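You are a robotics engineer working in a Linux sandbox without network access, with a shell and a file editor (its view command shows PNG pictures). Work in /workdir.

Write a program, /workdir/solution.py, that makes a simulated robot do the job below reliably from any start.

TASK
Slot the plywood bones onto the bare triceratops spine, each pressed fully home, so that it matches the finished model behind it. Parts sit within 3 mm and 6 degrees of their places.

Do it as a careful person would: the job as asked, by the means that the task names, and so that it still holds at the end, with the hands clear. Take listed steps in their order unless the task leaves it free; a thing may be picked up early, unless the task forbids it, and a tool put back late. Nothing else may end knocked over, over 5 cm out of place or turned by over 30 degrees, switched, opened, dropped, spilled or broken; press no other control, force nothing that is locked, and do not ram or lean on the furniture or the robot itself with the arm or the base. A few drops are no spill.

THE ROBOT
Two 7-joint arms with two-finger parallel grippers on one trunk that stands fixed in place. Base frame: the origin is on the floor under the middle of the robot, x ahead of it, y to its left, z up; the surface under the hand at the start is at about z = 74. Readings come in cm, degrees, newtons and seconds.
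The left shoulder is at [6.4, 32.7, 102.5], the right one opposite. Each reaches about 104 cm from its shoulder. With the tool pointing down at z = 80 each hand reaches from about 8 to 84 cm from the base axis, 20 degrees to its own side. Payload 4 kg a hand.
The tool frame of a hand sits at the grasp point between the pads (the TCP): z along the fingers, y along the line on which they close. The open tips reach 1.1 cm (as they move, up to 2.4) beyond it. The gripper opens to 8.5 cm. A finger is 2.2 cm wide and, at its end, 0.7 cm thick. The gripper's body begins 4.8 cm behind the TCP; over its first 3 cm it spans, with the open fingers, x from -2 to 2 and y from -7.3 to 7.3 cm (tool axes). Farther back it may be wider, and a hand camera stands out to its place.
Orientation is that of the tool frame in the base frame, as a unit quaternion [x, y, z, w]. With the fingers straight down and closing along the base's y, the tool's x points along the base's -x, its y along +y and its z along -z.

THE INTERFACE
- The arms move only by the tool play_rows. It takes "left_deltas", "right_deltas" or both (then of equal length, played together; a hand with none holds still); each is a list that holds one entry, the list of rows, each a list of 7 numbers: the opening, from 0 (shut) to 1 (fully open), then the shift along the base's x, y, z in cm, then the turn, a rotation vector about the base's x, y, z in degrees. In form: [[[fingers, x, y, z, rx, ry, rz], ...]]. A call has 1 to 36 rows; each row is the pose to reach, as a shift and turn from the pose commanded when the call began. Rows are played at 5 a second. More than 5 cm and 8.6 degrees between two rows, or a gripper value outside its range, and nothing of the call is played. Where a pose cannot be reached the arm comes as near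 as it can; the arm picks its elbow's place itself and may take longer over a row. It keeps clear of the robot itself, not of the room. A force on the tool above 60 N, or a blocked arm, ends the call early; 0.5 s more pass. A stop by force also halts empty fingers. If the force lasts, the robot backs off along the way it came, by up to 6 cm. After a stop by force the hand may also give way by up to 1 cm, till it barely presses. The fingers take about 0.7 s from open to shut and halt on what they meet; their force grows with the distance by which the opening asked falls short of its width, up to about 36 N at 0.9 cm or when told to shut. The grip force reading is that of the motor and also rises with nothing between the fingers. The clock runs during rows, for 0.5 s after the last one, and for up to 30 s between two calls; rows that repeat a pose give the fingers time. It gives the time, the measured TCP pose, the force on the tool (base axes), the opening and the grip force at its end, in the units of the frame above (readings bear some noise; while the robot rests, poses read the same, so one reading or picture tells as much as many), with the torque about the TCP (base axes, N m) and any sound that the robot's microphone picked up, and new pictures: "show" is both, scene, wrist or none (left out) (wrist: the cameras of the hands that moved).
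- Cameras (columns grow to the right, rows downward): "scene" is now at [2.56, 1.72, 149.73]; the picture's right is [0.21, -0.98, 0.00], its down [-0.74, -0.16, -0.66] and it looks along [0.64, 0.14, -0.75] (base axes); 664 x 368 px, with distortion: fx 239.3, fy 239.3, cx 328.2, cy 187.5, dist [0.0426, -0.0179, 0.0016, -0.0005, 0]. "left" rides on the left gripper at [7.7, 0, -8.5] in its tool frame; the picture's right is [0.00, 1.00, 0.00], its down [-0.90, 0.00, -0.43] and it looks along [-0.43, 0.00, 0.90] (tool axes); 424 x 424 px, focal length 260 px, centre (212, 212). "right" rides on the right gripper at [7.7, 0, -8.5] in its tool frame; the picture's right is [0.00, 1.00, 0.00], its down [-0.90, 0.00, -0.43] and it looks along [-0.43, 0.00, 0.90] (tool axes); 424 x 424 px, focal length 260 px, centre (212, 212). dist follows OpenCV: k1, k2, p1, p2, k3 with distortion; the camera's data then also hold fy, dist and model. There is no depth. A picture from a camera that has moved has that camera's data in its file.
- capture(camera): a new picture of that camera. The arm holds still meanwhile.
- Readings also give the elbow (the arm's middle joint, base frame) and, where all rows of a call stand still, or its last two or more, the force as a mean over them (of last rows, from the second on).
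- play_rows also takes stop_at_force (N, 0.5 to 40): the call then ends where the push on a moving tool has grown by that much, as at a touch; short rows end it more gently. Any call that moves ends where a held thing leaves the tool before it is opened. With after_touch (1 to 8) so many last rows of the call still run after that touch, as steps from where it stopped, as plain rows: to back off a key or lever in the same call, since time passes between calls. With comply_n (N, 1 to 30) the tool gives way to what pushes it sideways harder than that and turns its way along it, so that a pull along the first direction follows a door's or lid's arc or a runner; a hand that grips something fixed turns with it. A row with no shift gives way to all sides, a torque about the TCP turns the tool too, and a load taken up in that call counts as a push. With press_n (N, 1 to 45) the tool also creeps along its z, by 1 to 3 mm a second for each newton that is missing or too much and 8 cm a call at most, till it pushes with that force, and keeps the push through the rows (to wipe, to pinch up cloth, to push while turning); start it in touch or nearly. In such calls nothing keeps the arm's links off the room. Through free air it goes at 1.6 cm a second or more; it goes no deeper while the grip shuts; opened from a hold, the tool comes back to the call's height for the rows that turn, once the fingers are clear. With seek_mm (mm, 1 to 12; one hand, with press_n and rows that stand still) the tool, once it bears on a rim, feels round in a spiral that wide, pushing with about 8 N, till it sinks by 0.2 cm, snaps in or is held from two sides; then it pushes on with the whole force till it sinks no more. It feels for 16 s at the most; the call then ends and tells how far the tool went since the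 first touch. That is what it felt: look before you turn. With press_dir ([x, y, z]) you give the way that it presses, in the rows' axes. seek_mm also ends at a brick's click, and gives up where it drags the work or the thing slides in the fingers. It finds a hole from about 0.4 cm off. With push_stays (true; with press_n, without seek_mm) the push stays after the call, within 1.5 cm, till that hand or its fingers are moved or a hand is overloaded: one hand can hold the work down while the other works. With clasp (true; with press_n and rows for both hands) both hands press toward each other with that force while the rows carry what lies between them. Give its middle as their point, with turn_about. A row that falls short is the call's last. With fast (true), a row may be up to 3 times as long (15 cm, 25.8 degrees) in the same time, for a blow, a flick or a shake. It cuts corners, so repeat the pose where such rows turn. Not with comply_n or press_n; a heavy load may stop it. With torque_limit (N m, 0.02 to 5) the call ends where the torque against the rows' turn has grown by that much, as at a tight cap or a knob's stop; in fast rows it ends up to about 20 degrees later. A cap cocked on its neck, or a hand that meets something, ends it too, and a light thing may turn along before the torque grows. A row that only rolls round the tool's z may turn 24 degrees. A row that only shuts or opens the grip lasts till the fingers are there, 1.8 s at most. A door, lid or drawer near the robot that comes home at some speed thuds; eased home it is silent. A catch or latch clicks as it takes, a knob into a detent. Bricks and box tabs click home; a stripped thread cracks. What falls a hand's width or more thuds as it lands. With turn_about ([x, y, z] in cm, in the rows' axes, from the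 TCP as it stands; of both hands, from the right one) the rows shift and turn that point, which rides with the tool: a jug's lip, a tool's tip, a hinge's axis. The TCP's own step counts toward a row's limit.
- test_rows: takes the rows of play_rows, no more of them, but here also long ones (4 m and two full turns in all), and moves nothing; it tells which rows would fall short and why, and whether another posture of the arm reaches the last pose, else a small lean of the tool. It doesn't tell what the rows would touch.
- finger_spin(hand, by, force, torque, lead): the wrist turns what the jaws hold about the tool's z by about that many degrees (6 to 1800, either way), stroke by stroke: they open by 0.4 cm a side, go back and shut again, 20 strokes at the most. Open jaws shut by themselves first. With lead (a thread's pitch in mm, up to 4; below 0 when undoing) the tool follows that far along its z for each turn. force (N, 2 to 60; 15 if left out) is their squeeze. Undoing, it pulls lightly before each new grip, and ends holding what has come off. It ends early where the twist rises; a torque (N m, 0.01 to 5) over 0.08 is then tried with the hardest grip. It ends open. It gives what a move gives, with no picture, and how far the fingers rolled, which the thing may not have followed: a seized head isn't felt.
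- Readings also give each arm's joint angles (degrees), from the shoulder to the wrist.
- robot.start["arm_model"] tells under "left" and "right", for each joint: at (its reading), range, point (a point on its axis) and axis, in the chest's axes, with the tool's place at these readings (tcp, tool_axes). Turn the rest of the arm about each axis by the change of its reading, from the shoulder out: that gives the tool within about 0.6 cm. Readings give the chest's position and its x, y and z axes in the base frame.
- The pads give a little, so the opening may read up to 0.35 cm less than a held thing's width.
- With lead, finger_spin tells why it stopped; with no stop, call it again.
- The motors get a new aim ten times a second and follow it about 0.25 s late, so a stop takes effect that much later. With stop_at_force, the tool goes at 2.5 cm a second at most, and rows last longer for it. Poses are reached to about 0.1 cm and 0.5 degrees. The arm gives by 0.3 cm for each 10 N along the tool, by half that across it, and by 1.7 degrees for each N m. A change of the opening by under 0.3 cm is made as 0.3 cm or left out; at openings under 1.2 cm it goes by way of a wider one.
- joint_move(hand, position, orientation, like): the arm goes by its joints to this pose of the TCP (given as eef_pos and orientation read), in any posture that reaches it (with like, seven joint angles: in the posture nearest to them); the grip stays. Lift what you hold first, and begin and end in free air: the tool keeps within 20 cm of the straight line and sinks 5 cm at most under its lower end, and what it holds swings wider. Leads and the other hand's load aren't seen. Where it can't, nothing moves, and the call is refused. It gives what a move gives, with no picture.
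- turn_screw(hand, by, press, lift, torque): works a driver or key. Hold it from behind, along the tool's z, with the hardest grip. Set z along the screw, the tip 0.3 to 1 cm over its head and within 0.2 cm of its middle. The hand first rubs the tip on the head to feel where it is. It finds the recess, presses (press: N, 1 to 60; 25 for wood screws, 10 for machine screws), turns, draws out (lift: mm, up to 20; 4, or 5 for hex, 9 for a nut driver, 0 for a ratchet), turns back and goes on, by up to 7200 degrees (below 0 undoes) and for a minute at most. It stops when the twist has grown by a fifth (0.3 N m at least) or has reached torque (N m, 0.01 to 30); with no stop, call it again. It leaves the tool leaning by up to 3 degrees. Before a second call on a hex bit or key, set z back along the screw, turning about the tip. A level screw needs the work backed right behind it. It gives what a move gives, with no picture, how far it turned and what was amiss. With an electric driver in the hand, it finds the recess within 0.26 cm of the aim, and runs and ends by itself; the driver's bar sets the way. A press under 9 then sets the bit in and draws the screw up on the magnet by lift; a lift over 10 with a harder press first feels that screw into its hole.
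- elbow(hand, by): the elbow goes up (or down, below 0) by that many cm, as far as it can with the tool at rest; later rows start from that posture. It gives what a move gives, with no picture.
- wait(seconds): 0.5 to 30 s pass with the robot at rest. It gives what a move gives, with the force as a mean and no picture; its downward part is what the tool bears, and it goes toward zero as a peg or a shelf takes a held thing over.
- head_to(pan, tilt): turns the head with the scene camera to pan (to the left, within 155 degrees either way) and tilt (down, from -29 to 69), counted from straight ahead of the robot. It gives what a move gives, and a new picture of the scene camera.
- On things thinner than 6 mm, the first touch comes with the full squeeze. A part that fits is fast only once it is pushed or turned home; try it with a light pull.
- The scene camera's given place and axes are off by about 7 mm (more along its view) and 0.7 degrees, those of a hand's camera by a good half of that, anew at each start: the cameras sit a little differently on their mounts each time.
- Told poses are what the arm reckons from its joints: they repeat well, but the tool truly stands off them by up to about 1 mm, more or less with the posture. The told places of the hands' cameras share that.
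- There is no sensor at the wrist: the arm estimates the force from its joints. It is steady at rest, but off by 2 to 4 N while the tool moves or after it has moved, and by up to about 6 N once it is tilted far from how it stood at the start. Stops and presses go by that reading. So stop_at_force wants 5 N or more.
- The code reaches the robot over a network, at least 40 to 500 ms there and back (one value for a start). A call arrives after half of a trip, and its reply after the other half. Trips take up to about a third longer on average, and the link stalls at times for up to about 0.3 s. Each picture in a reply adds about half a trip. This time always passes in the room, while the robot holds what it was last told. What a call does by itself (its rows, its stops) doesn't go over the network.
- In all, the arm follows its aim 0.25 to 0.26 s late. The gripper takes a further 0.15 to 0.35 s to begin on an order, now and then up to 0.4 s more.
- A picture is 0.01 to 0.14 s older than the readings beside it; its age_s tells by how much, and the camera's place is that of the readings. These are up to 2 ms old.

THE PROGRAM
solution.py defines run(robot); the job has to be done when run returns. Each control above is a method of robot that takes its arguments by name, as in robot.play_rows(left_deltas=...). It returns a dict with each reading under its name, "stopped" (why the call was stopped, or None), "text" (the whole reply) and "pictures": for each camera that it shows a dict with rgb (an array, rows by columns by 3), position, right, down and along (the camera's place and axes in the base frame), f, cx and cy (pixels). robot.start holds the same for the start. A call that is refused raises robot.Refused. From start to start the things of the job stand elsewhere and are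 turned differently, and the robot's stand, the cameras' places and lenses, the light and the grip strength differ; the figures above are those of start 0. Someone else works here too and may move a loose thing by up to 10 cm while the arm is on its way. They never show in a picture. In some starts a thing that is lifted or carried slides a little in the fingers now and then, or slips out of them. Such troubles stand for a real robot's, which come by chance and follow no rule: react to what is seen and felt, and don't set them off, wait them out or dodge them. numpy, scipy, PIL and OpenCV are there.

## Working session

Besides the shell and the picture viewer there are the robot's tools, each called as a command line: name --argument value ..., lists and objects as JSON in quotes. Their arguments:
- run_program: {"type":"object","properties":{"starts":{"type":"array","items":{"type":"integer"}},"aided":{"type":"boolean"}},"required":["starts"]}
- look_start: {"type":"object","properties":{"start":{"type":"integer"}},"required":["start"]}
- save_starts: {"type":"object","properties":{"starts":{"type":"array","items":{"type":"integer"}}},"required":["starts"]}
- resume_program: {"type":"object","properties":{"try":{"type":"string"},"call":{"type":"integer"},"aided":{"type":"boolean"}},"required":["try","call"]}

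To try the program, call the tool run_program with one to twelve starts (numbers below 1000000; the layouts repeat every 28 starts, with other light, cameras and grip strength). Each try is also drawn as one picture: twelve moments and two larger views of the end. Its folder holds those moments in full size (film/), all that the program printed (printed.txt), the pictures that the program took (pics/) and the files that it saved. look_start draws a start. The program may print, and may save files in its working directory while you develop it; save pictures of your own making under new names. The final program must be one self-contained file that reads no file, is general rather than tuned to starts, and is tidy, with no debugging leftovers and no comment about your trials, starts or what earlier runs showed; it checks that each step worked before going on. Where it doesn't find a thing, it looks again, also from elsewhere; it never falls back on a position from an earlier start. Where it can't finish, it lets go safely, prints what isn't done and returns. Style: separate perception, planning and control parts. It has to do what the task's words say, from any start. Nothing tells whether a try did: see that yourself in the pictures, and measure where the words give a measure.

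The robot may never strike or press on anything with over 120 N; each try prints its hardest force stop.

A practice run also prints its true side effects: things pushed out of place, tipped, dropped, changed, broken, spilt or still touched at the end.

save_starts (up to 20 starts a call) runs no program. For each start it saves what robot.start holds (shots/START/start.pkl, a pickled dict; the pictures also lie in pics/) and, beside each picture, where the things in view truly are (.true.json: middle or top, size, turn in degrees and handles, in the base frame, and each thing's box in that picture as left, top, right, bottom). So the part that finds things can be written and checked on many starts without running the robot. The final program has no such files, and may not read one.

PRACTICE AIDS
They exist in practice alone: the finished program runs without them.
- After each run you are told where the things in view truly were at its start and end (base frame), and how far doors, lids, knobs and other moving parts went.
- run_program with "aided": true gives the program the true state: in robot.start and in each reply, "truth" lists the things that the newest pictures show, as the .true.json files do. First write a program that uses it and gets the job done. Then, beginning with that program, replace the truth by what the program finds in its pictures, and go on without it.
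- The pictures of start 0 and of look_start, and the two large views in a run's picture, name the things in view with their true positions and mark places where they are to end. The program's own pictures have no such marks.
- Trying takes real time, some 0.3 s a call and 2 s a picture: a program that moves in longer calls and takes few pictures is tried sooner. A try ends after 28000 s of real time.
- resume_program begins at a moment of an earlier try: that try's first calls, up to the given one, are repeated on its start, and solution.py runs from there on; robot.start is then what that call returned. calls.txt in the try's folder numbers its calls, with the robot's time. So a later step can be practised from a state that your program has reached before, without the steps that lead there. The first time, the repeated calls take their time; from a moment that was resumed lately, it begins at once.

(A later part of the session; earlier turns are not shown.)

View /workdir/v/o1.png

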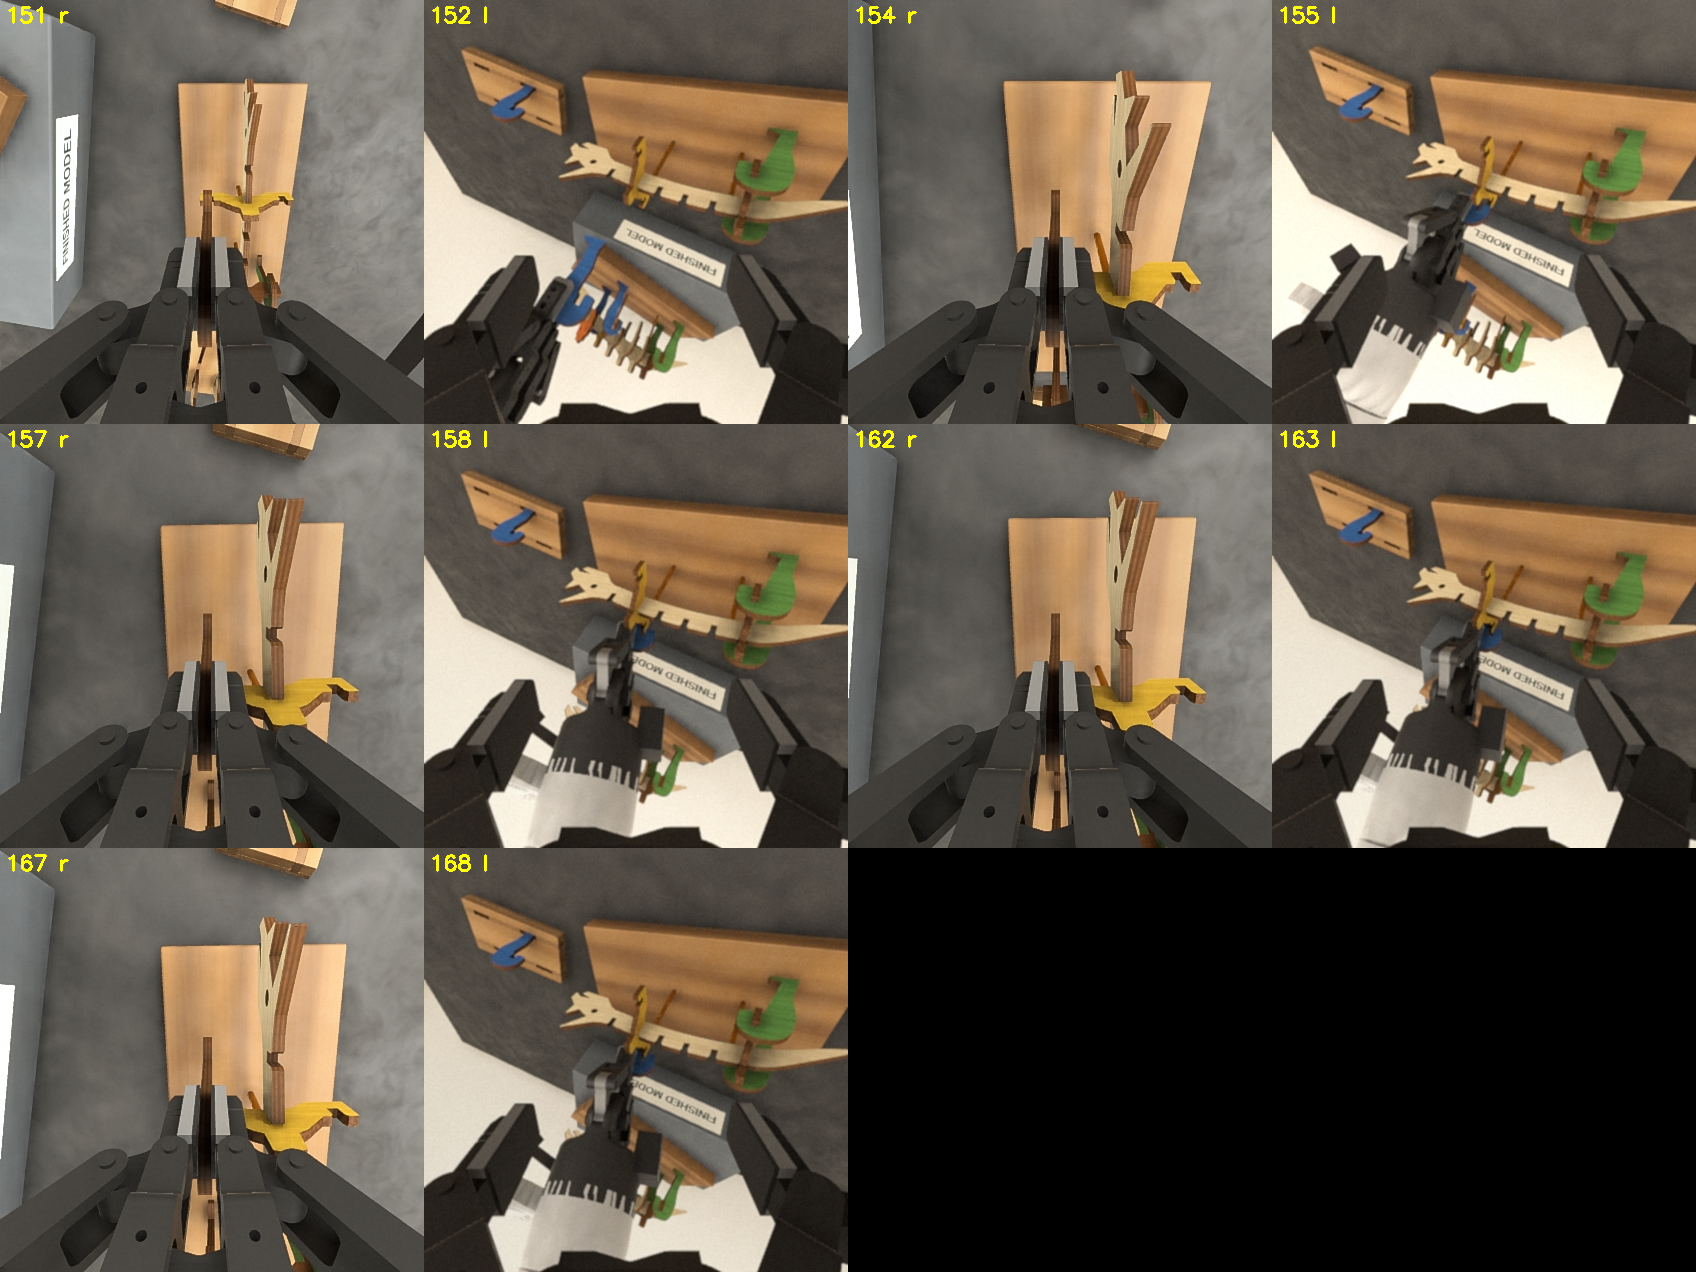

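View /workdir/v/o2.png

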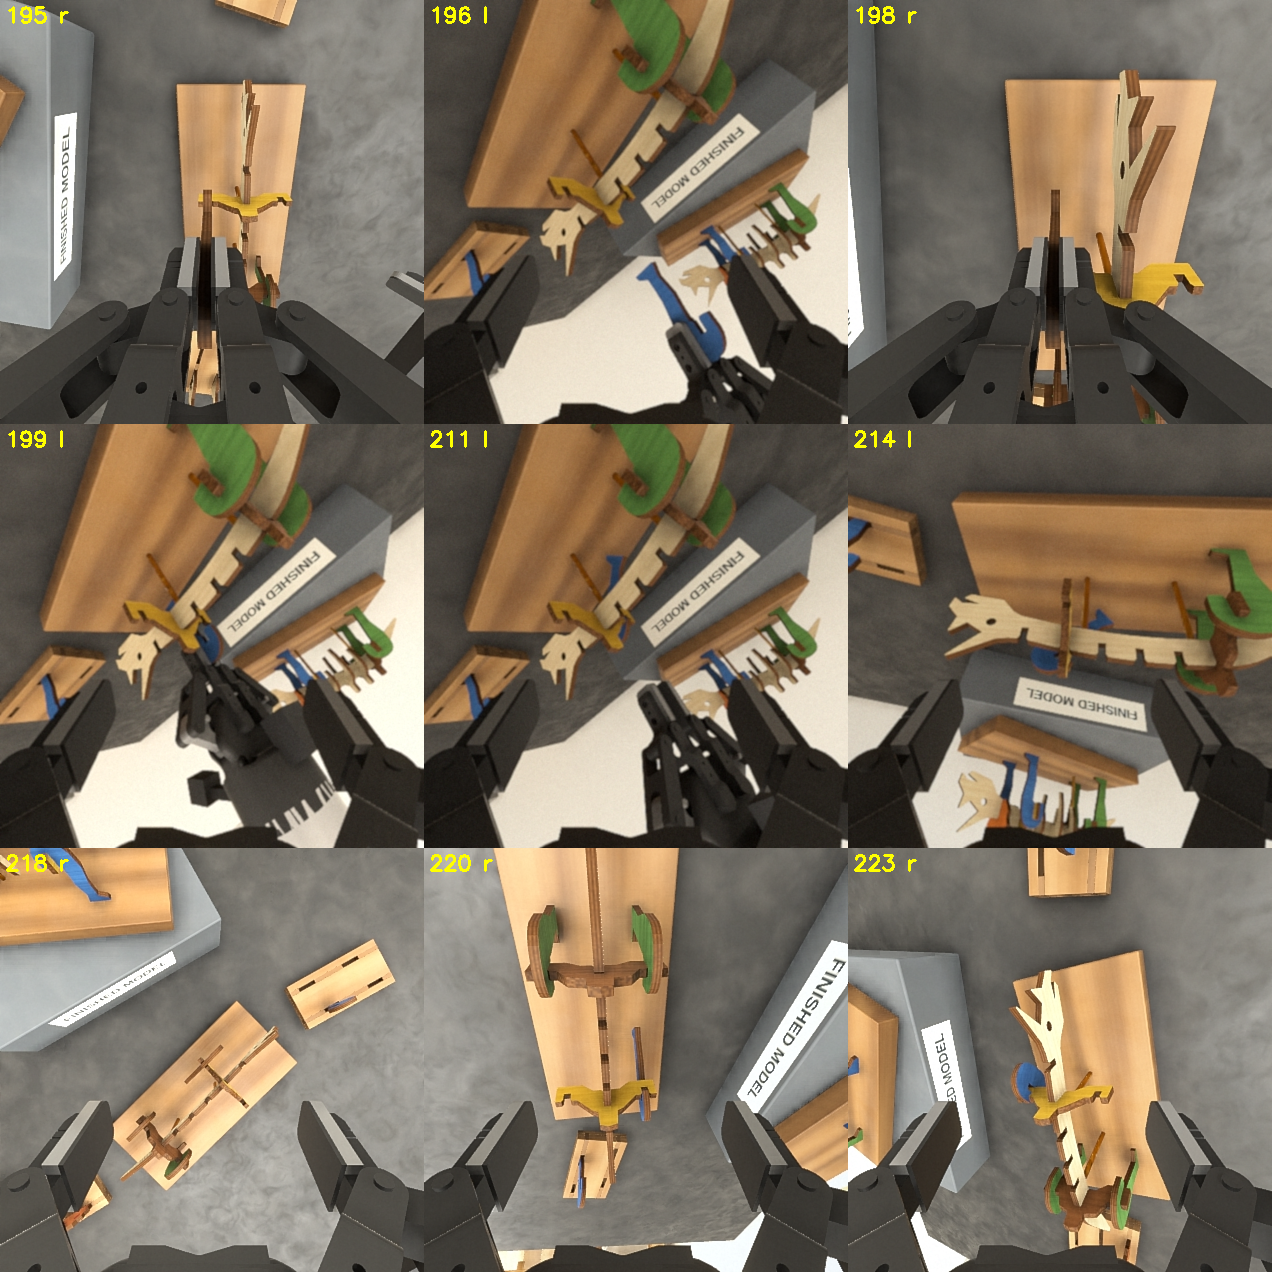

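```bash
cd /workdir; python3 dev/build.py; sed -n 108,187p src/35_estimation.py; cat dev/replay.py
```

```text
3081 lines
    board.measured = bool(board.measured or seen)
    if separation(was, board.link.pose)[0] > 2:
        board.slid_from = None
    return seen


def reconciled(mount, sightings):
    """A guess at a camera's shift on its mount, and at the boards' poses, on which all the sightings agree."""
    boards = list(dict.fromkeys(board for _, board, _ in sightings))
    slopes, misses = [0.1 * np.eye(3, 3 + 2 * len(boards))], [np.zeros(3)]
    for view, board, place in sightings:
        camera = composed(view.chain[:2])
        slopes.append(np.hstack([camera[:3, :3]] + [-np.eye(3, 2) * (each is board) for each in boards]))
        misses.append(board.link.pose[:3, 3] - transform(camera @ inverse(view.pose), place[:3, 3]))
    shifts = np.linalg.lstsq(np.vstack(slopes), np.concatenate(misses), rcond=None)[0]
    moved = {board.link: shifted(board.link.pose, (*shift, 0)) for board, shift in zip(boards, shifts[3:].reshape(-1, 2))}
    return {mount: mount.pose @ pose(shifts[:3]), **moved}


def calibrate(world, mount, sightings):
    """Measures a camera's mount from sightings of boards that stood still: (view, board, its pose by that view)."""
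    scenes = [(view, world.group(board)) for view, board, _ in sightings]
    freedom = {mount: MOUNT_PLAY, **{board.link: STANDING for _, board, _ in sightings},
               **{view.slack: ARM_PLAY for view, _ in scenes}}
    return best_fit(scenes, freedom, [{}, reconciled(mount, sightings)],
                    lambda found: min(board_support(found, group, view) for view, group in scenes))


def rib_evidence(world, view):
    """For each order of the ribs, how well the finished model in this view bears it out."""
    evidence = {}
    for ribs in itertools.permutations(RIBS):
        world.dress_model(ribs)
        found = match(view, world.model.fixed, 2)
        evidence[ribs] = sum((edges.agreement() - 0.4).sum() for edges in found)
    return evidence


def slid_guesses(piece):
    return [{piece.link: piece.link.pose @ pose((x, 0, z), turn((0, angle, 0)))} for x, z, angle in SLIDES]


def gauge_spin(world, frill, own, other):
    """The frill's scalloped rim fits at several angles. Finds the one at which its slot fits too."""
    spins = [turned_about(np.eye(4), (0, angle, 0), frill.plate.middle) for angle in SCALLOP * np.array([0, 1, -1, 2, -2])]
    best_fit([(view.around(frill.middle, 8), world.bodies()) for view in (own, other)],
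             {frill.link: GRIP_PLAY, other.slack: PAIR_PLAY}, [{frill.link: frill.link.pose @ spin} for spin in spins],
             lambda found: support(found, [frill]), rivals=len(spins))


def fit_at_spine(world, piece, views, freedom, guesses):
    """Fits a piece and the spine together. The piece's edges choose the guess; the rating is that of the worse seen."""
    spine = world.group(world.spine)
    bodies = list(dict.fromkeys(spine + [piece]))
    rating = best_fit([(view, bodies) for view in views], {world.spine.link: STANDING, **freedom}, guesses,
                      lambda found: 1.2 * support(found, [piece]) * (board_support(found, spine) > FAIR), 1.2 * CERTAIN)
    return rating and min(rating, board_support([edges for view in views for edges in match(view, bodies, 2)], spine))


def gauge(world, piece, own, other):
    """Measures the spine and a piece held over it, with the holding hand's camera and the other's."""
    mounted = world.on(world.spine)
    world.spine.level()
    for bone in mounted:
        bone.link.pose = bone.seat
    freedom = {piece.link: GRIP_PLAY, other.slack: PAIR_PLAY, **{bone.link: SEAT_PLAY for bone in mounted}}
    return fit_at_spine(world, piece, (own, other), freedom, slid_guesses(piece))


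def gauge_held(world, piece, views, by_faces):
    """Measures how a piece lies in a hand. The first view is that hand's own."""
    freedom = {piece.link: GRIP_PLAY if by_faces else LOOSE_PLAY, **{view.slack: PAIR_PLAY for view in views[1:]}}
    return best_fit([(view.around(piece.middle, 8), world.bodies()) for view in views], freedom, slid_guesses(piece),
                    lambda found: support(found, [piece]), CERTAIN)


def gauge_seated(world, piece, view):
    """Measures how a released piece sits on the spine."""
    guesses = [{piece.link: shifted(piece.link.pose, UP * height)} for height in (0, 1.2)]
    return fit_at_spine(world, piece, [view], {piece.link: (0.1, 0.1, 0.6, 1, 4, 1), view.slack: PAIR_PLAY}, guesses)
"""python3 dev/replay.py RUN [pictures-from-call [to-call]]: runs the present source on a recorded try."""
import sys,pickle,glob,os
exec(open('/workdir/dev/load.py').read())
exec(compile(open('/workdir/dev/debug.py').read(),'debug','exec'))
for f in os.environ.get('ADD','').split(): exec(compile(open(f).read(),f,'exec'))
class Done(BaseException): pass
class Fake:
    class Refused(Exception): pass
        s.start,s.log=pickle.load(open(path+'/log.pkl','rb')); s.i=0
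    def __getattr__(s,name):
        def f(**k):
            if s.i>=len(s.log) or s.i>=STOP: raise Done()
            n,kk,r=s.log[s.i]; s.i+=1
            if n!=name or set(k)!=set(kk): print('DIVERGED at',s.i,n,name,set(k),set(kk)); raise Done()
            if isinstance(r,str): raise s.Refused(r)
            return r
        return f
path=glob.glob(f'/workdir/runs/{sys.argv[1]}*')[0]
FROM=int(sys.argv[2]) if len(sys.argv)>2 else 10**9; STOP=int(sys.argv[3]) if len(sys.argv)>3 else 10**9
IMS=[]
def hook(scenes,ratings):
    if _STATE['n']>=FROM:
        for v,b in scenes:
            im=overlay(v,b); cv2.putText(im,f"#{_STATE['n']} {max(ratings):.2f}",(10,50),0,1.6,(0,0,255),3); IMS.append(im)
_STATE['hook']=hook; _STATE['replay']=True; _STATE['folder']='/workdir/cases/'+path.split('/')[-1]; os.makedirs(_STATE['folder'],exist_ok=True)
if __name__=='__main__':
    try: run(Fake(path))
    except Done: pass
    if IMS: montage(IMS[:12],2 if len(IMS)<5 else 3,scale=.7 if len(IMS)<5 else .5)
```

run_program --starts '[295]' --aided true

```text
start 295: the program ran to its end; ended at 933 s after 320 calls; force stops 0; side effects: none; picture: runs/063_start295/film.png
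truly, at the start (base frame, cm): dinosaur spine middle [61.6, -7.6, 80.8], turned -76.0 degrees; middle rib middle [58.9, 29.4, 78.1], turned -178.0 degrees; long rib middle [63.3, 30.3, 78.9], turned -178.0 degrees; short rib middle [54.6, 29.2, 77.4], turned -178.0 degrees; brown hip bone middle [63.7, 20.8, 77.3], turned -178.0 degrees; green hind leg middle [68.8, -32.7, 79.6], turned -91.0 degrees; green hind leg middle [68.7, -40.7, 79.6], turned -91.0 degrees; yellow shoulder bone middle [59.3, 20.6, 77.3], turned -178.0 degrees; blue foreleg middle [63.8, -32.6, 79.3], turned -91.0 degrees; blue foreleg middle [63.7, -40.6, 79.3], turned -91.0 degrees; orange frill middle [55.0, 19.9, 77.7], turned -178.0 degrees; bone holder middle [59.2, 24.6, 74.9], turned -88.0 degrees
truly, at the end (base frame, cm): dinosaur spine middle [61.3, -6.9, 80.8], turned -75.0 degrees; middle rib middle [60.4, -3.5, 85.4], turned -75.0 degrees; long rib middle [61.1, -6.2, 84.6], turned -75.0 degrees; short rib middle [61.9, -8.9, 85.8], turned -74.0 degrees; brown hip bone middle [59.7, -0.8, 86.1], turned -75.0 degrees; green hind leg middle [62.8, 1.0, 81.8], turned -75.0 degrees; green hind leg middle [56.1, -0.9, 81.8], turned -75.0 degrees; yellow shoulder bone middle [62.6, -11.6, 85.6], turned -75.0 degrees; blue foreleg middle [59.5, -13.4, 81.4], turned -75.0 degrees; blue foreleg middle [66.2, -11.6, 81.4], turned -75.0 degrees; orange frill middle [63.5, -14.9, 86.1], turned 105.0 degrees
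long rib: the piece slipped out of the left hand
done 10 CPU 255 calls 320 t 933.3
```

```bash
cd /workdir; cmp solution.py final_run060.py; n=$(grep -n "> carry_out  foreleg" runs/063_start295/trace.txt | head -1 | cut -d: -f1); sed -n "$n,$((n+215))p" runs/063_start295/trace.txt | sed 's/^ *//' | grep -vE "^(> (tidy|is_due|nearest_first|untwist|locate|sight|pinch)|= )" | sed -E 's/\[-?[0-9]+(, -?[0-9]+){6}\]//' | cut -c1-170 | head -150
```

```text
> carry_out  foreleg
> advance  foreleg
> take  foreleg
#118 t356 r 21r [ 61.89 -32.33  94.56] F [ 1.1 -1.3  0.3] gap 8.47  
#119 t359 r 9r [ 63.75 -41.83  94.72] F [-1.5 -0.7  0.1] gap 8.47  
#120 capture {'camera': 'right'}
fit [0.81 0.81] slack [-0.    0.   -0.   -0.   -0.01 -0.  ]
leg holder [ 66.2  -36.65  73.99] -90.4 ERR [-0.    0.05] -0.4
#121 t362 r 2r [ 63.75 -41.81  94.73] F [-1.4 -0.7  0. ] gap 1.99  
#122 t368 r 21r [ 63.66 -41.76  82.75] F [ 0.  -1.3 -1.9] gap 1.99  
#123 t370 r 2r [ 63.67 -41.76  82.77] F [-0.2 -1.2 -1.8] gap 0.59  
#124 t372 r 5r [ 63.61 -41.76  84.29] F [-0.2 -1.4 -1.8] gap 0.59  
holds foreleg right tilt 0 tool in piece [1.06 0.   8.01] pad 4.1
> hover  right foreleg
#125 t376 r 19r [ 66.95 -13.99  99.6 ] F [ 0.7 -1.  -0.9] gap 0.59  
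> watch  right foreleg
#126 t378 l 5r [ 51.93  -7.77 100.42] F [-2.9  1.3 -0.5] gap 8.5  
#127 capture {'camera': 'right'}
#128 capture {'camera': 'left'}
> gauge  foreleg  
fit [0.74 0.75 0.74 0.3  0.21 0.26 0.37 0.31] slack [-0.02 -0.06 -0.04  0.06  0.01  0.04]
spine [61.67 -7.75 74.02] -75.7 ERR [ 0.07 -0.15] 0.3
grip [ 0.05  0.01 -0.1  -0.01  0.37  0.01] mounted [-0.1  0.  -0. ] [-0.2  0.   0. ]
piece off seat [ 0.73  0.06 14.61  0.13  0.7  -0.08]
#129 t395 r 20r [ 66.84 -13.94  87.83] F [-0.3 -1.3 -0.6] gap 0.59  
> insert  foreleg
#130 capture {'camera': 'right'}
#131 capture {'camera': 'left'}
> gauge  foreleg  
fit [0.6  0.51 0.71 0.51 0.53 0.35 0.48 0.38] slack [ 0.   -0.04 -0.07  0.04  0.05  0.03]
spine [61.65 -7.68 74.05] -75.6 ERR [ 0.05 -0.08] 0.4
grip [-0.14  0.03 -0.07 -0.08 13.73  0.03] mounted [-0.1 -0.   0. ] [-0.1  0.  -0. ]
piece off seat [ 2.14  0.    2.86 -0.15 13.26 -0.06]
#132 t409 r 6r [ 66.4  -12.23  87.93] F [ 0.1 -8.5  0.6] gap 0.59  
#133 capture {'camera': 'right'}
#134 capture {'camera': 'left'}
> gauge  foreleg  
fit [0.64 0.58 0.57 0.67 0.34 0.48 0.46 0.4 ] slack [-0.02 -0.05 -0.03  0.04  0.02  0.05]
spine [61.67 -7.71 74.03] -75.6 ERR [ 0.07 -0.11] 0.4
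grip [-0.15  0.02 -0.11 -0.11 10.99  0.04] mounted [-0.1  0.   0. ] [-0.2  0.  -0. ]
piece off seat [ 0.24  0.01  2.79  0.21 -3.45 -0.09]
#135 t421 r 3r [ 66.37 -12.03  88.01] F [ 0.2 -6.6  1.7] gap 0.59  
#136 capture {'camera': 'right'}
#137 capture {'camera': 'left'}
> gauge  foreleg  
fit [0.69 0.6  0.58 0.65 0.47 0.43 0.55 0.45] slack [-0.   -0.05 -0.05  0.06  0.03  0.05]
spine [61.55 -7.35 74.02] -75.2 ERR [ 0.05 -0.05] -0.2
grip [-0.06  0.02 -0.28 -0.12 10.92  0.05] mounted [-0.1 -0.1  0. ] [-0.1  0.1 -0.1]
piece off seat [ 0.44 -0.01  2.72 -0.11 -0.03 -0.41]
#138 t433 r 3r [ 66.31 -11.87  88.01] F [-0.2  0.1 -0.5] gap 0.59  STOP stopped in row 3 (right hand): the force on the tool changed by as much as was asked; the commande
> press right [ 66.2 -11.5  85.2]
#139 t435 r 15r [ 66.36 -11.88  86.89] F [ 0.5 -0.1 -0.5] gap 0.59  STOP stopped in row 10 (right hand): the force on the tool changed by as much as was asked; the comman
#140 t436 r 1r [ 66.38 -11.87  86.91] F [ 0.5  0.4 -0.5] gap 0.59  
#141 t438 r 4r [ 66.37 -11.86  88.03] F [ 0.   0.2 -1.8] gap 0.59  
#142 capture {'camera': 'right'}
#143 capture {'camera': 'left'}
> gauge  foreleg  
fit [0.67 0.63 0.59 0.69 0.49 0.48 0.49 0.43] slack [-0.01 -0.04 -0.01  0.03  0.01  0.03]
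spine [61.5  -7.1  74.03] -74.8 ERR [ 0.1 -0.1] 0.2
grip [ 0.12  0.03 -0.34 -0.12  8.04  0.05] mounted [-0.1 -0.   0. ] [-0.1  0.  -0.1]
piece off seat [ 0.44  0.02  2.66  0.18 -3.07 -0.29]
> press right [ 66.4 -11.5  85.3]
#144 t450 r 15r [ 66.54 -11.92  87.86] F [-0.3 -0.4 -1.1] gap 0.59  STOP stopped in row 6 (right hand): the force on the tool changed by as much as was asked; the command
#145 t451 r 1r [ 66.54 -11.92  87.87] F [-0.3  0.  -0.9] gap 0.59  
#146 t452 r 3r [ 66.54 -11.93  88.18] F [ 0.3 -0.5 -1.3] gap 0.59  
#147 capture {'camera': 'right'}
#148 capture {'camera': 'left'}
> gauge  foreleg  
fit [0.64 0.61 0.62 0.64 0.43 0.47 0.52 0.37] slack [ 0.   -0.04 -0.04  0.03  0.03  0.04]
spine [61.5  -7.05 74.03] -74.7 ERR [ 0.   -0.05] 0.3
grip [ 0.12  0.02 -0.39 -0.09  5.83  0.06] mounted [-0.1  0.  -0. ] [-0.1  0.  -0. ]
piece off seat [ 0.25  0.12  2.78 -0.02 -2.3  -0.24]
> press right [ 66.3 -11.6  85.3]
#149 t465 r 17r [ 66.39 -11.99  87.32] F [ 0.1 -0.8  0.8] gap 0.59  STOP stopped in row 10 (right hand): the force on the tool changed by as much as was asked; the comman
#150 t466 r 1r [ 66.39 -11.99  87.35] F [-0.4 -0.7  1.2] gap 0.59  
#151 t467 r 4r [ 66.41 -11.96  88.23] F [-1.3 -0.1 -0.6] gap 0.59  
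#152 capture {'camera': 'right'}
#153 capture {'camera': 'left'}
> gauge  foreleg  
fit [0.76] slack [-0.02 -0.05 -0.03  0.05  0.01  0.04]
spine [61.48 -7.06 74.03] -74.7 ERR [ 0.08 -0.16] 0.3
grip [ 0.26  0.03 -0.21 -0.14 -1.72  0.05] mounted [-0. -0.  0.] [-0.1  0.  -0.1]
piece off seat [-0.61 -0.    2.82  0.3  -7.78  0.1 ]
#154 t471 r 4r [ 66.63 -12.73  87.99] F [-1.1 -0.2 -1. ] gap 0.59  
#155 capture {'camera': 'right'}
#156 capture {'camera': 'left'}
> gauge  foreleg  
fit [0.68 0.63 0.72 0.51 0.48 0.49 0.52 0.44] slack [-0.01 -0.05 -0.04  0.04  0.03  0.03]
spine [61.47 -7.05 74.03] -74.7 ERR [ 0.07 -0.15] 0.3
grip [ 0.38  0.01 -0.09 -0.14 -4.    0.05] mounted [-0.  0. -0.] [-0.1  0.  -0.1]
piece off seat [-0.13 -0.01  2.93  0.11 -2.24  0.07]
> press right [ 66.6 -12.9  84.9]
#157 t484 r 17r [ 66.67 -13.02  86.05] F [ 1.7 -0.7  1.4] gap 0.59  STOP stopped in row 14 (right hand): the force on the tool changed by as much as was asked; the comman
#158 t486 r 2r [ 66.68 -13.03  86.03] F [-0.6 -1.9  7.3] gap 0.59  
#159 t487 r 2r [ 66.69 -13.03  86.  ] F [-3.  -2.2 13.9] gap 0.59  
#160 t488 r 4r [ 66.67 -13.03  86.01] F [ 3.7 -0.6  0.2] gap 0.59  
#161 t490 r 5r [ 66.63 -13.03  87.76] F [ 0.8 -0.6 -0.5] gap 0.59  
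#162 capture {'camera': 'right'}
#163 capture {'camera': 'left'}
> gauge  foreleg  
fit [0.67 0.54 0.74 0.53 0.43 0.39 0.51 0.44] slack [ 0.01 -0.03 -0.07  0.02  0.06  0.03]
spine [61.4  -7.06 74.03] -75.0 ERR [ 0.   -0.06] 0.0
grip [ 0.21  0.02 -0.06 -0.15  8.96  0.05] mounted [-0.1  0.  -0. ] [-0.1 -0.   0. ]
piece off seat [ 1.55  0.05  2.89  0.23 13.48  0.42]
#164 t503 r 5r [ 66.23 -11.78  87.95] F [ 2.6 -6.2  2. ] gap 0.59  
#165 capture {'camera': 'right'}
#166 capture {'camera': 'left'}
> gauge  foreleg  
fit [0.66 0.59 0.67 0.64 0.5  0.47 0.49 0.41] slack [-0.01 -0.03 -0.04  0.04  0.02  0.05]
spine [61.43 -7.09 74.03] -75.0 ERR [ 0.03 -0.09] -0.0
grip [ 0.27  0.02 -0.03 -0.14  4.7   0.07] mounted [-0.1 -0.  -0. ] [-0.1  0.1 -0.1]
piece off seat [-0.05 -0.01  2.88 -0.01 -4.87 -0.28]
#167 t514 r 3r [ 66.3  -12.01  87.88] F [ 2.5 -6.2  3.4] gap 0.59  
#168 capture {'camera': 'right'}
#169 capture {'camera': 'left'}
> gauge  foreleg  
fit [0.74 0.64 0.61 0.67 0.48 0.5  0.43 0.38] slack [-0.03 -0.05 -0.04  0.04  0.02  0.04]
spine [61.41 -7.08 74.04] -75.0 ERR [ 0.11 -0.08] 0.0
grip [ 0.39  0.01  0.06 -0.13 -2.4   0.06] mounted [-0.1 -0.   0. ] [-0.1  0.1 -0.1]
piece off seat [-0.61 -0.03  2.77  0.01 -7.39  0.25]
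#170 t526 r 4r [ 66.38 -12.31  87.52] F [ 2.1 -2.3 -1.2] gap 0.59  
> press right [ 66.6 -12.5  84.8]
#171 t530 r 16r [ 66.51 -12.68  85.4 ] F [-0.6 -3.5  0.4] gap 0.59  STOP stopped in row 14 (right hand): the force on the tool changed by as much as was asked; the comman
#172 t531 r 2r [ 66.51 -12.68  85.39] F [-1.2 -4.   5.9] gap 0.59  
#173 t532 r 2r [ 66.49 -12.65  84.99] F [ 0.8 -3.3  6.7] gap 0.59  
#174 t533 r 2r [ 66.49 -12.62  84.93] F [-0.1 -3.2 11.7] gap 0.59  
#175 t534 r 2r [ 66.49 -12.63  84.76] F [-1.1 -3.8 16.4] gap 0.59   heard: snap
#176 t536 r 6r [ 66.5  -12.62  84.79] F [-0.5 -3.9  1.2] gap 0.59  
> release  foreleg
#177 t538 r 2r [ 66.53 -12.46  84.83] F [ 1.  -0.8 -0.4] gap 1.47  
> sits_home  right foreleg 
> withdraw  right
#178 t540 r 9r [ 66.47 -12.46  94.14] F [ 0.8 -1.4 -0.3] gap 1.47  
#179 capture {'camera': 'left'}
> gauge_seated  foreleg 
fit [0.43 0.02] slack [ 0.   -0.    0.   -0.01  0.03  0.04]
seated [ 0.    0.   -0.    0.08  0.16  0.02]
> carry_out  foreleg
> advance  foreleg
> take  foreleg
#180 t544 r 7r [ 63.69 -33.67  94.85] F [-1.   0.1 -0.4] gap 8.5  
#181 capture {'camera': 'right'}
fit [0.82 0.82] slack [-0.  0. -0. -0. -0. -0.]
leg holder [ 66.16 -36.7   73.99] -90.3 ERR [-0.04  0.  ] -0.3
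#182 t547 r 2r [ 63.7  -33.65  94.84] F [-0.8  0.1 -0.3] gap 1.96  
#183 t553 r 21r [ 63.69 -33.71  82.73] F [-0.4  0.2  0.2] gap 1.96  
#184 t555 r 2r [ 63.7  -33.72  82.75] F [-0.6  0.   0.4] gap 0.59  
#185 t557 r 5r [ 63.72 -33.72  84.27] F [-1.4 -1.  -0.9] gap 0.59  
holds foreleg right tilt 0 tool in piece [1.06 0.   8.01] pad 4.1
> hover  right forelegcmp: EOF on ‘final_run060.py’ after byte 141464, line 2857
```

```bash
cd /workdir; cp final_run060.py solution.py; timeout 560 python3 dev/replay.py 063 128 135 2>&1 | tail -12 | cut -c1-160; ls -t v | head -2; sed -n 1,50p src/35_estimation.py
```

```text
        = 0.6206765483892823 cpu 17.0
      #132 t409 r 6r [ 66.4  -12.23  87.93] F [ 0.1 -8.5  0.6] gap 0.59 [33, 56, 20, 51, -2, 77, -97] 
      #133 capture {'camera': 'right'}
      #134 capture {'camera': 'left'}
      > gauge  foreleg  
        fit [0.64 0.58 0.57 0.67 0.34 0.48 0.46 0.4 ] slack [-0.02 -0.05 -0.03  0.04  0.02  0.05]
        spine [61.67 -7.71 74.03] -75.6 ERR [ 0.07 -0.11] 0.4
        grip [-0.15  0.02 -0.11 -0.11 10.99  0.04] mounted [-0.1  0.   0. ] [-0.2  0.  -0. ]
        piece off seat [ 0.24  0.01  2.79  0.21 -3.45 -0.09]
        = 0.6404825958389789 cpu 16.8
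      #135 t421 r 3r [ 66.37 -12.03  88.01] F [ 0.2 -6.6  1.7] gap 0.59 [31, 55, 19, 51, -4, 77, -95] 
done 4 CPU 134 calls 135 t 420.8
o.png
o2.png


CERTAIN, SURE, FAIR, CLEAR_LEAD = 0.6, 0.5, 0.38, 0.07
STANDING = (2, 2, 0.06, 0.1, 0.1, 5)
MOUNT_PLAY = (0.4, 0.4, 0.7, 0.5, 0.5, 0.5)
ARM_PLAY = (0.04, 0.04, 0.04, 0.07, 0.07, 0.07)
PAIR_PLAY = (0.12, 0.12, 0.12, 0.15, 0.15, 0.15)
GRIP_PLAY = (0.6, 0.08, 0.6, 0.5, 8, 0.5)
SEAT_PLAY = (0.05, 0.05, 0.05, 0.7, 0.7, 0.7)
LOOSE_PLAY = (1, 1, 1, 15, 15, 15)
# How a piece may have slid between the pads: along its x and z, and about its normal.
SLIDES = ((0, 0, 0), (0, -1, 0), (0, 0, 14), (0, 0, -14), (1.2, 0, 0), (-1.2, 0, 0), (0, -2, 0), (0, -3, 0))


def best_fit(scenes, freedom, guesses, rate, enough=SURE, rivals=1):
    """Fits from one guess ({link: pose}) after another and keeps the best fit. Returns its rating; 0 if none is fair.

    A sure fit yields only to a clearly better one. A good enough one ends the search, once that many rivals are tried.
    """
    for view, _ in scenes:
        view.slack.pose = np.eye(4)
    before = {link: link.pose for link in freedom}
    best, kept = FAIR, before
    for tried, guess in enumerate(guesses, 1):
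        for link in freedom:
            link.pose = guess.get(link, before[link])
        rating = rate(fit(scenes, freedom, WIDE_STEPS))
        if rating > best + CLEAR_LEAD * (best > SURE):
            best, kept = rating, {link: link.pose for link in freedom}
        for link in freedom:
            link.pose = kept[link]
        if best > enough and tried >= rivals:
            break
    return 0 if kept is before else best


def board_support(found, group, view=None):
    """A board counts as seen only if both its wood and its plywood are."""
    return np.sqrt(support(found, group[:1], view) * support(found, group[1:] or group, view))


def table_outline(view):
    """The corners (x, y) of the table's top, from a picture of all of it."""
    xs, ys = np.arange(10.0, 135), np.arange(-95.0, 96)
    grid = np.stack(np.broadcast_arrays(xs[:, None], ys, TABLE_HEIGHT), -1)
    plain = (view.sample(view.likeness("grey"), grid) > 0) & (np.abs(view.sample(view.shade[..., 2], grid)) < 0.55)
    _, parts = cv2.connectedComponents(cv2.morphologyEx(plain.astype(np.uint8), cv2.MORPH_OPEN, np.ones((5, 5))))
    middle = parts[30:75, 60:130]
    rows, columns = np.nonzero(parts == np.bincount(middle[middle > 0], minlength=1).argmax())
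    return cv2.convexHull(np.c_[xs[rows], ys[columns]].astype(np.float32))[:, 0]
```

```bash
cd /workdir; sed -n 60,260p src/30_perception.py
```

```text
        covered = np.zeros_like(self.mask)
        for corners in solids:
            if transform(inverse(self.pose), corners)[:, 2].min() > 0.5:
                cv2.fillConvexPoly(covered, cv2.convexHull(self.project(corners).astype(np.int32)), 1)
        self.mask[cv2.dilate(covered, np.ones((2 * margin + 1,) * 2, np.uint8)) > 0] = 0

    def around(self, point, radius):
        """The part of the view that shows a ball."""
        part, middle = copy.copy(self), self.project(point)
        reach = radius * self.focal / np.linalg.norm(point - self.pose[:3, 3]) + 12
        size = np.array(self.mask.shape[::-1])
        x0, y0 = np.clip(middle - reach, 0, size - 20).astype(int)
        x1, y1 = np.clip(middle + reach, 20, size).astype(int)
        part.rgb, part.centre = self.rgb[y0:y1, x0:x1].copy(), self.centre - (x0, y0)
        part.mask = np.pad(self.mask[y0 + 4:y1 - 4, x0 + 4:x1 - 4], 4)
        return part

    def shade(self):
        """Each pixel as (log red/green, log blue/green, log brightness), counted from the table's."""
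        logs = np.log(cv2.GaussianBlur(self.rgb, (0, 0), 0.8) + 3)
        shade = np.dstack([logs[..., [0, 2]] - logs[..., [1]], logs[..., 1]])
        area = np.stack(np.broadcast_arrays(np.arange(38.0, 88)[:, None], np.arange(-50.0, 50), TABLE_HEIGHT), -1)
        table = self.sample(shade, area)[self.sample(self.mask.astype(np.float32), area) > 0.99]
        if len(table) < 30:
            table = shade.reshape(-1, 3)
        warmth = table[:, 0] - table[:, 1]
        return shade - np.median(table[warmth <= np.quantile(warmth, 0.5)], 0)

    def likeness(self, colour):
        """How much each pixel looks like that colour: 1 or -1, and 0 where masked."""
        aim, tint = np.array(TINTS[colour], np.float32), self.shade[..., :2]
        strength = np.clip(tint @ aim / max(aim @ aim, 1e-6), 0.65, 1.4)
        miss = np.linalg.norm(tint - strength[..., None] * aim, axis=2) / (0.09 + 0.09 * np.linalg.norm(aim))
        alike = 1 / (1 + miss ** 4)
        if colour == "pale":
            alike *= np.clip(self.shade[..., 2] / 0.2 + 0.5, 0, 1)
        return ((2 * alike - 1) * self.mask).astype(np.float32)


def render(view, bodies):
    """Which face of which body shows at each fine pixel (0 for none), and 1 / its depth."""
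    size = np.array(view.rgb.shape[1::-1]) * FINE
    nearness, labels = np.zeros(size[::-1], np.float32), np.zeros(size[::-1], np.uint8)
    focal, centre, to_camera = view.focal * FINE, (view.centre + 0.5) * FINE - 0.5, inverse(view.pose)
    for index, body in enumerate(bodies):
        plate, frame = body.plate, to_camera @ body.pose
        points = transform(frame, plate.points)
        if points[:, 2].min() < 1:
            continue
        pixels = points[:, :2] / points[:, 2:] * focal + centre
        low = np.maximum(np.floor(pixels.min(0)), 0).astype(int)
        high = np.minimum(np.ceil(pixels.max(0)) + 1, size).astype(int)
        if (high <= low).any():
            continue
        count, normals = len(plate.quads), plate.normals @ frame[:3, :3].T
        offsets = (normals * points[plate.anchors]).sum(1)
        faces = np.full((high - low)[::-1], count + 2, np.uint8)
        corners = np.round((pixels - low) * 16).astype(np.int32)
        for face in np.argsort(-np.linalg.norm(points[plate.quads].mean(1), axis=1)):
            if offsets[face] < 0:
                cv2.fillConvexPoly(faces, corners[plate.quads[face]], int(face), 8, 4)
        for side in (0, 1):
            if offsets[count + side] < 0:
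                cv2.fillPoly(faces, [corners[side * count:(side + 1) * count]], count + side, 8, 4)

        def per_face(values, dtype=np.float32):
            return cv2.LUT(faces, np.resize(np.append(values, 0), 256).astype(dtype))

        planes, near = normals / np.minimum(offsets, -1e-3)[:, None], 1 / points[:, 2]
        x, y = (((np.arange(low[i], high[i]) - centre[i]) / focal).astype(np.float32) for i in (0, 1))
        here = np.clip(per_face(planes[:, 0]) * x + per_face(planes[:, 1]) * y[:, None] + per_face(planes[:, 2]),
                       per_face(np.r_[near[plate.quads].min(1), [near.min()] * 2]),
                       per_face(np.r_[near[plate.quads].max(1), [near.max()] * 2]))
        kinds = np.r_[np.arange(count) * (plate.colour == "wood"), FLAT_FACE, FLAT_FACE]
        window = np.s_[low[1]:high[1], low[0]:high[0]]
        in_front = here > nearness[window]
        np.copyto(nearness[window], here, where=in_front)
        np.copyto(labels[window], per_face(kinds + 1 + FACES * index, np.uint8), where=in_front)
    return labels, nearness


def paint(view, bodies, labels, span):
    """The rendered faces in the colours that the picture has there.

    While the poses are rough, narrow faces take their colour from the boards' tops instead.
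    """
    height, width = view.mask.shape
    painted = np.zeros_like(view.rgb)
    tops = [FACES * index + 1 + TOP_FACE for index, body in enumerate(bodies) if body.plate.colour == "wood"]
    on_top = np.isin(labels[1::FINE, 1::FINE], tops) & (view.mask > 0)
    wood = np.median(view.rgb[on_top], 0) if on_top.sum() > 50 else np.array([200.0, 150.0, 90.0])
    for label in np.flatnonzero(np.bincount(labels[::FINE, ::FINE].ravel())):
        area = cv2.compare(labels, int(label), cv2.CMP_EQ)
        x, y, w, h = cv2.boundingRect(area)
        x0, y0 = max(x // FINE - 3, 0), max(y // FINE - 3, 0)
        x1, y1 = min((x + w) // FINE + 4, width), min((y + h) // FINE + 4, height)
        cover = cv2.resize(area[y0 * FINE:y1 * FINE, x0 * FINE:x1 * FINE], (x1 - x0, y1 - y0),
                           interpolation=cv2.INTER_AREA)
        cover = cv2.GaussianBlur(cover.astype(np.float32) / 255, (0, 0), 0.7)[..., None]
        window = np.s_[y0:y1, x0:x1]
        is_board = label and bodies[(label - 1) // FACES].plate.colour == "wood"
        if span > 20 and is_board and label not in tops:
            colour = wood * 0.75
        elif span > 20 and not is_board and label % FACES:
            colour = wood * (0.6, 0.48, 0.45)
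        else:
            weight = cover ** 8 * view.mask[window][..., None] + 1e-9
            weighted = view.rgb[window] * weight
            mean = weighted.sum((0, 1)) / weight.sum()
            colour = (cv2.blur(weighted, (span, span)) + 0.02 * mean) / (cv2.blur(weight, (span, span)) + 0.02)[..., None]
        painted[window] += cover * colour
    return painted


class Edges:
    """Points on the edges of one body, and where one view shows each along its normal."""

    def __init__(self, view, body, points, normals, aims, weights):
        self.view, self.body, self.normals, self.aims, self.weights = view, body, normals, aims, weights
        self.points = transform(inverse(body.pose), points)

    def misses(self):
        return (self.view.project(transform(self.body.pose, self.points)) * self.normals).sum(1) - self.aims

    def agreement(self):
        return self.weights * np.exp(-(self.misses() / 0.9) ** 2)

    def gradients(self, columns):
        """How the misses change with the links that have a place among the columns."""
        points, camera = transform(self.body.pose, self.points), self.view.pose
        seen = transform(inverse(camera), points)
        slope = np.c_[self.normals, -(self.normals * seen[:, :2] / seen[:, 2:]).sum(1)] * self.view.focal / seen[:, 2:]
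        slope = slope @ camera[:3, :3].T
        result = np.zeros((len(points), len(columns), 6))
        for sign, chain in ((1, self.body.chain), (-1, self.view.chain)):
            for depth, link in enumerate(chain):
                if link in columns:
                    frame = composed(chain[:depth + 1])
                    twist = np.radians(np.cross(points - frame[:3, 3], slope))
                    result[:, columns[link]] += sign * np.c_[slope @ frame[:3, :3], twist @ frame[:3, :3]]
        return result.reshape(len(points), -1)


def match(view, bodies, reach):
    """Looks for each drawn edge in the picture, up to that many pixels to either side."""
    labels, nearness = render(view, bodies)
    drawn = paint(view, bodies, labels, 6 * reach + 1)
    coarse, square = labels[1::FINE, 1::FINE], np.ones((3, 3), np.uint8)
    gx, gy = (cv2.Sobel(drawn, cv2.CV_32F, *order) / 8 for order in ((1, 0), (0, 1)))
    xx, xy, yy = (gx * gx).sum(2), (gx * gy).sum(2), (gy * gy).sum(2)
    steepness = np.sqrt(xx + yy)
    ys, xs = np.nonzero((cv2.dilate(coarse, square) != cv2.erode(coarse, square)) & (view.mask > 0) & (steepness > 3))
    if len(xs) < 10:
        return []
    angle = 0.5 * np.arctan2(2 * xy[ys, xs], (xx - yy)[ys, xs])
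    pixels, normals = np.c_[xs, ys], np.c_[np.cos(angle), np.sin(angle)]

    def across(image, offsets):
        at = (pixels[:, None] + normals[:, None] * np.asarray(offsets)[:, None]).astype(np.float32)
        return cv2.remap(image, at[..., 0], at[..., 1], cv2.INTER_LINEAR, borderMode=cv2.BORDER_REPLICATE)

    before, at_edge, after = across(steepness, (-1, 0, 1)).T
    crest = (at_edge >= before) & (at_edge > after)
    if not crest.any():
        return []
    pixels, normals = pixels[crest], normals[crest]
    stride, half = max(0.5, reach / 6), 5
    steps = round(reach / stride)
    soft = [cv2.GaussianBlur(image, (0, 0), stride) if stride > 0.5 else image for image in (drawn, view.rgb)]
    wanted = across(soft[0], np.arange(-half, half + 1) * stride)
    wanted -= wanted.mean(1, keepdims=True)
    seen = across(soft[1], np.arange(-half - steps, half + steps + 1) * stride)
    seen = np.lib.stride_tricks.sliding_window_view(seen, 2 * half + 1, axis=1)
    seen = seen - seen.mean(-1, keepdims=True)
    wanted_power, seen_power = (wanted ** 2).sum((1, 2))[:, None] + 1, (seen ** 2).sum((2, 3)) + 1
    gain = np.clip(np.sqrt(seen_power / wanted_power), 0.6, 1.7)
    scores = 2 * np.einsum("nsck,nkc->ns", seen, wanted) / (seen_power / gain + wanted_power * gain)
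    rows, best = np.arange(len(scores)), scores.argmax(1)
    within = (best > 0) & (best < 2 * steps)
    best = best.clip(1, 2 * steps - 1)
    left, peak, right = (scores[rows, best + i] for i in (-1, 0, 1))
    shifts = stride * (best - steps + np.clip(0.5 * (right - left) / np.maximum(2 * peak - left - right, 1e-6), -0.5, 0.5))
    power = np.minimum(wanted_power[:, 0], seen_power[rows, best])
    weights = within * np.clip((peak - 0.7) / 0.25, 0, 1) * power / (power + 2000)

    around = np.array(list(itertools.product(range(-4, 5, 2), repeat=2)))
    fine = (pixels[:, None] * FINE + 1 + around).clip(0, np.array(labels.shape[::-1]) - 1)
    nearest = fine[rows, nearness[fine[..., 1], fine[..., 0]].argmax(1)]
    owners = (labels[nearest[:, 1], nearest[:, 0]].astype(int) - 1) // FACES
    depths = 1 / np.maximum(nearness[nearest[:, 1], nearest[:, 0]], 1e-3)
    points = transform(view.pose, np.c_[(pixels - view.centre) / view.focal, np.ones(len(rows))] * depths[:, None])
    aims = (pixels * normals).sum(1) + shifts
    return [Edges(view, body, *(values[owners == index] for values in (points, normals, aims, weights)))
            for index, body in enumerate(bodies) if (owners == index).any()]


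def fit(scenes, freedom, reaches):
    """Adjusts links so that the bodies of each (view, bodies) lie on their edges in the picture.

    freedom gives for each link how far it may be off: three shifts and three turns.
```

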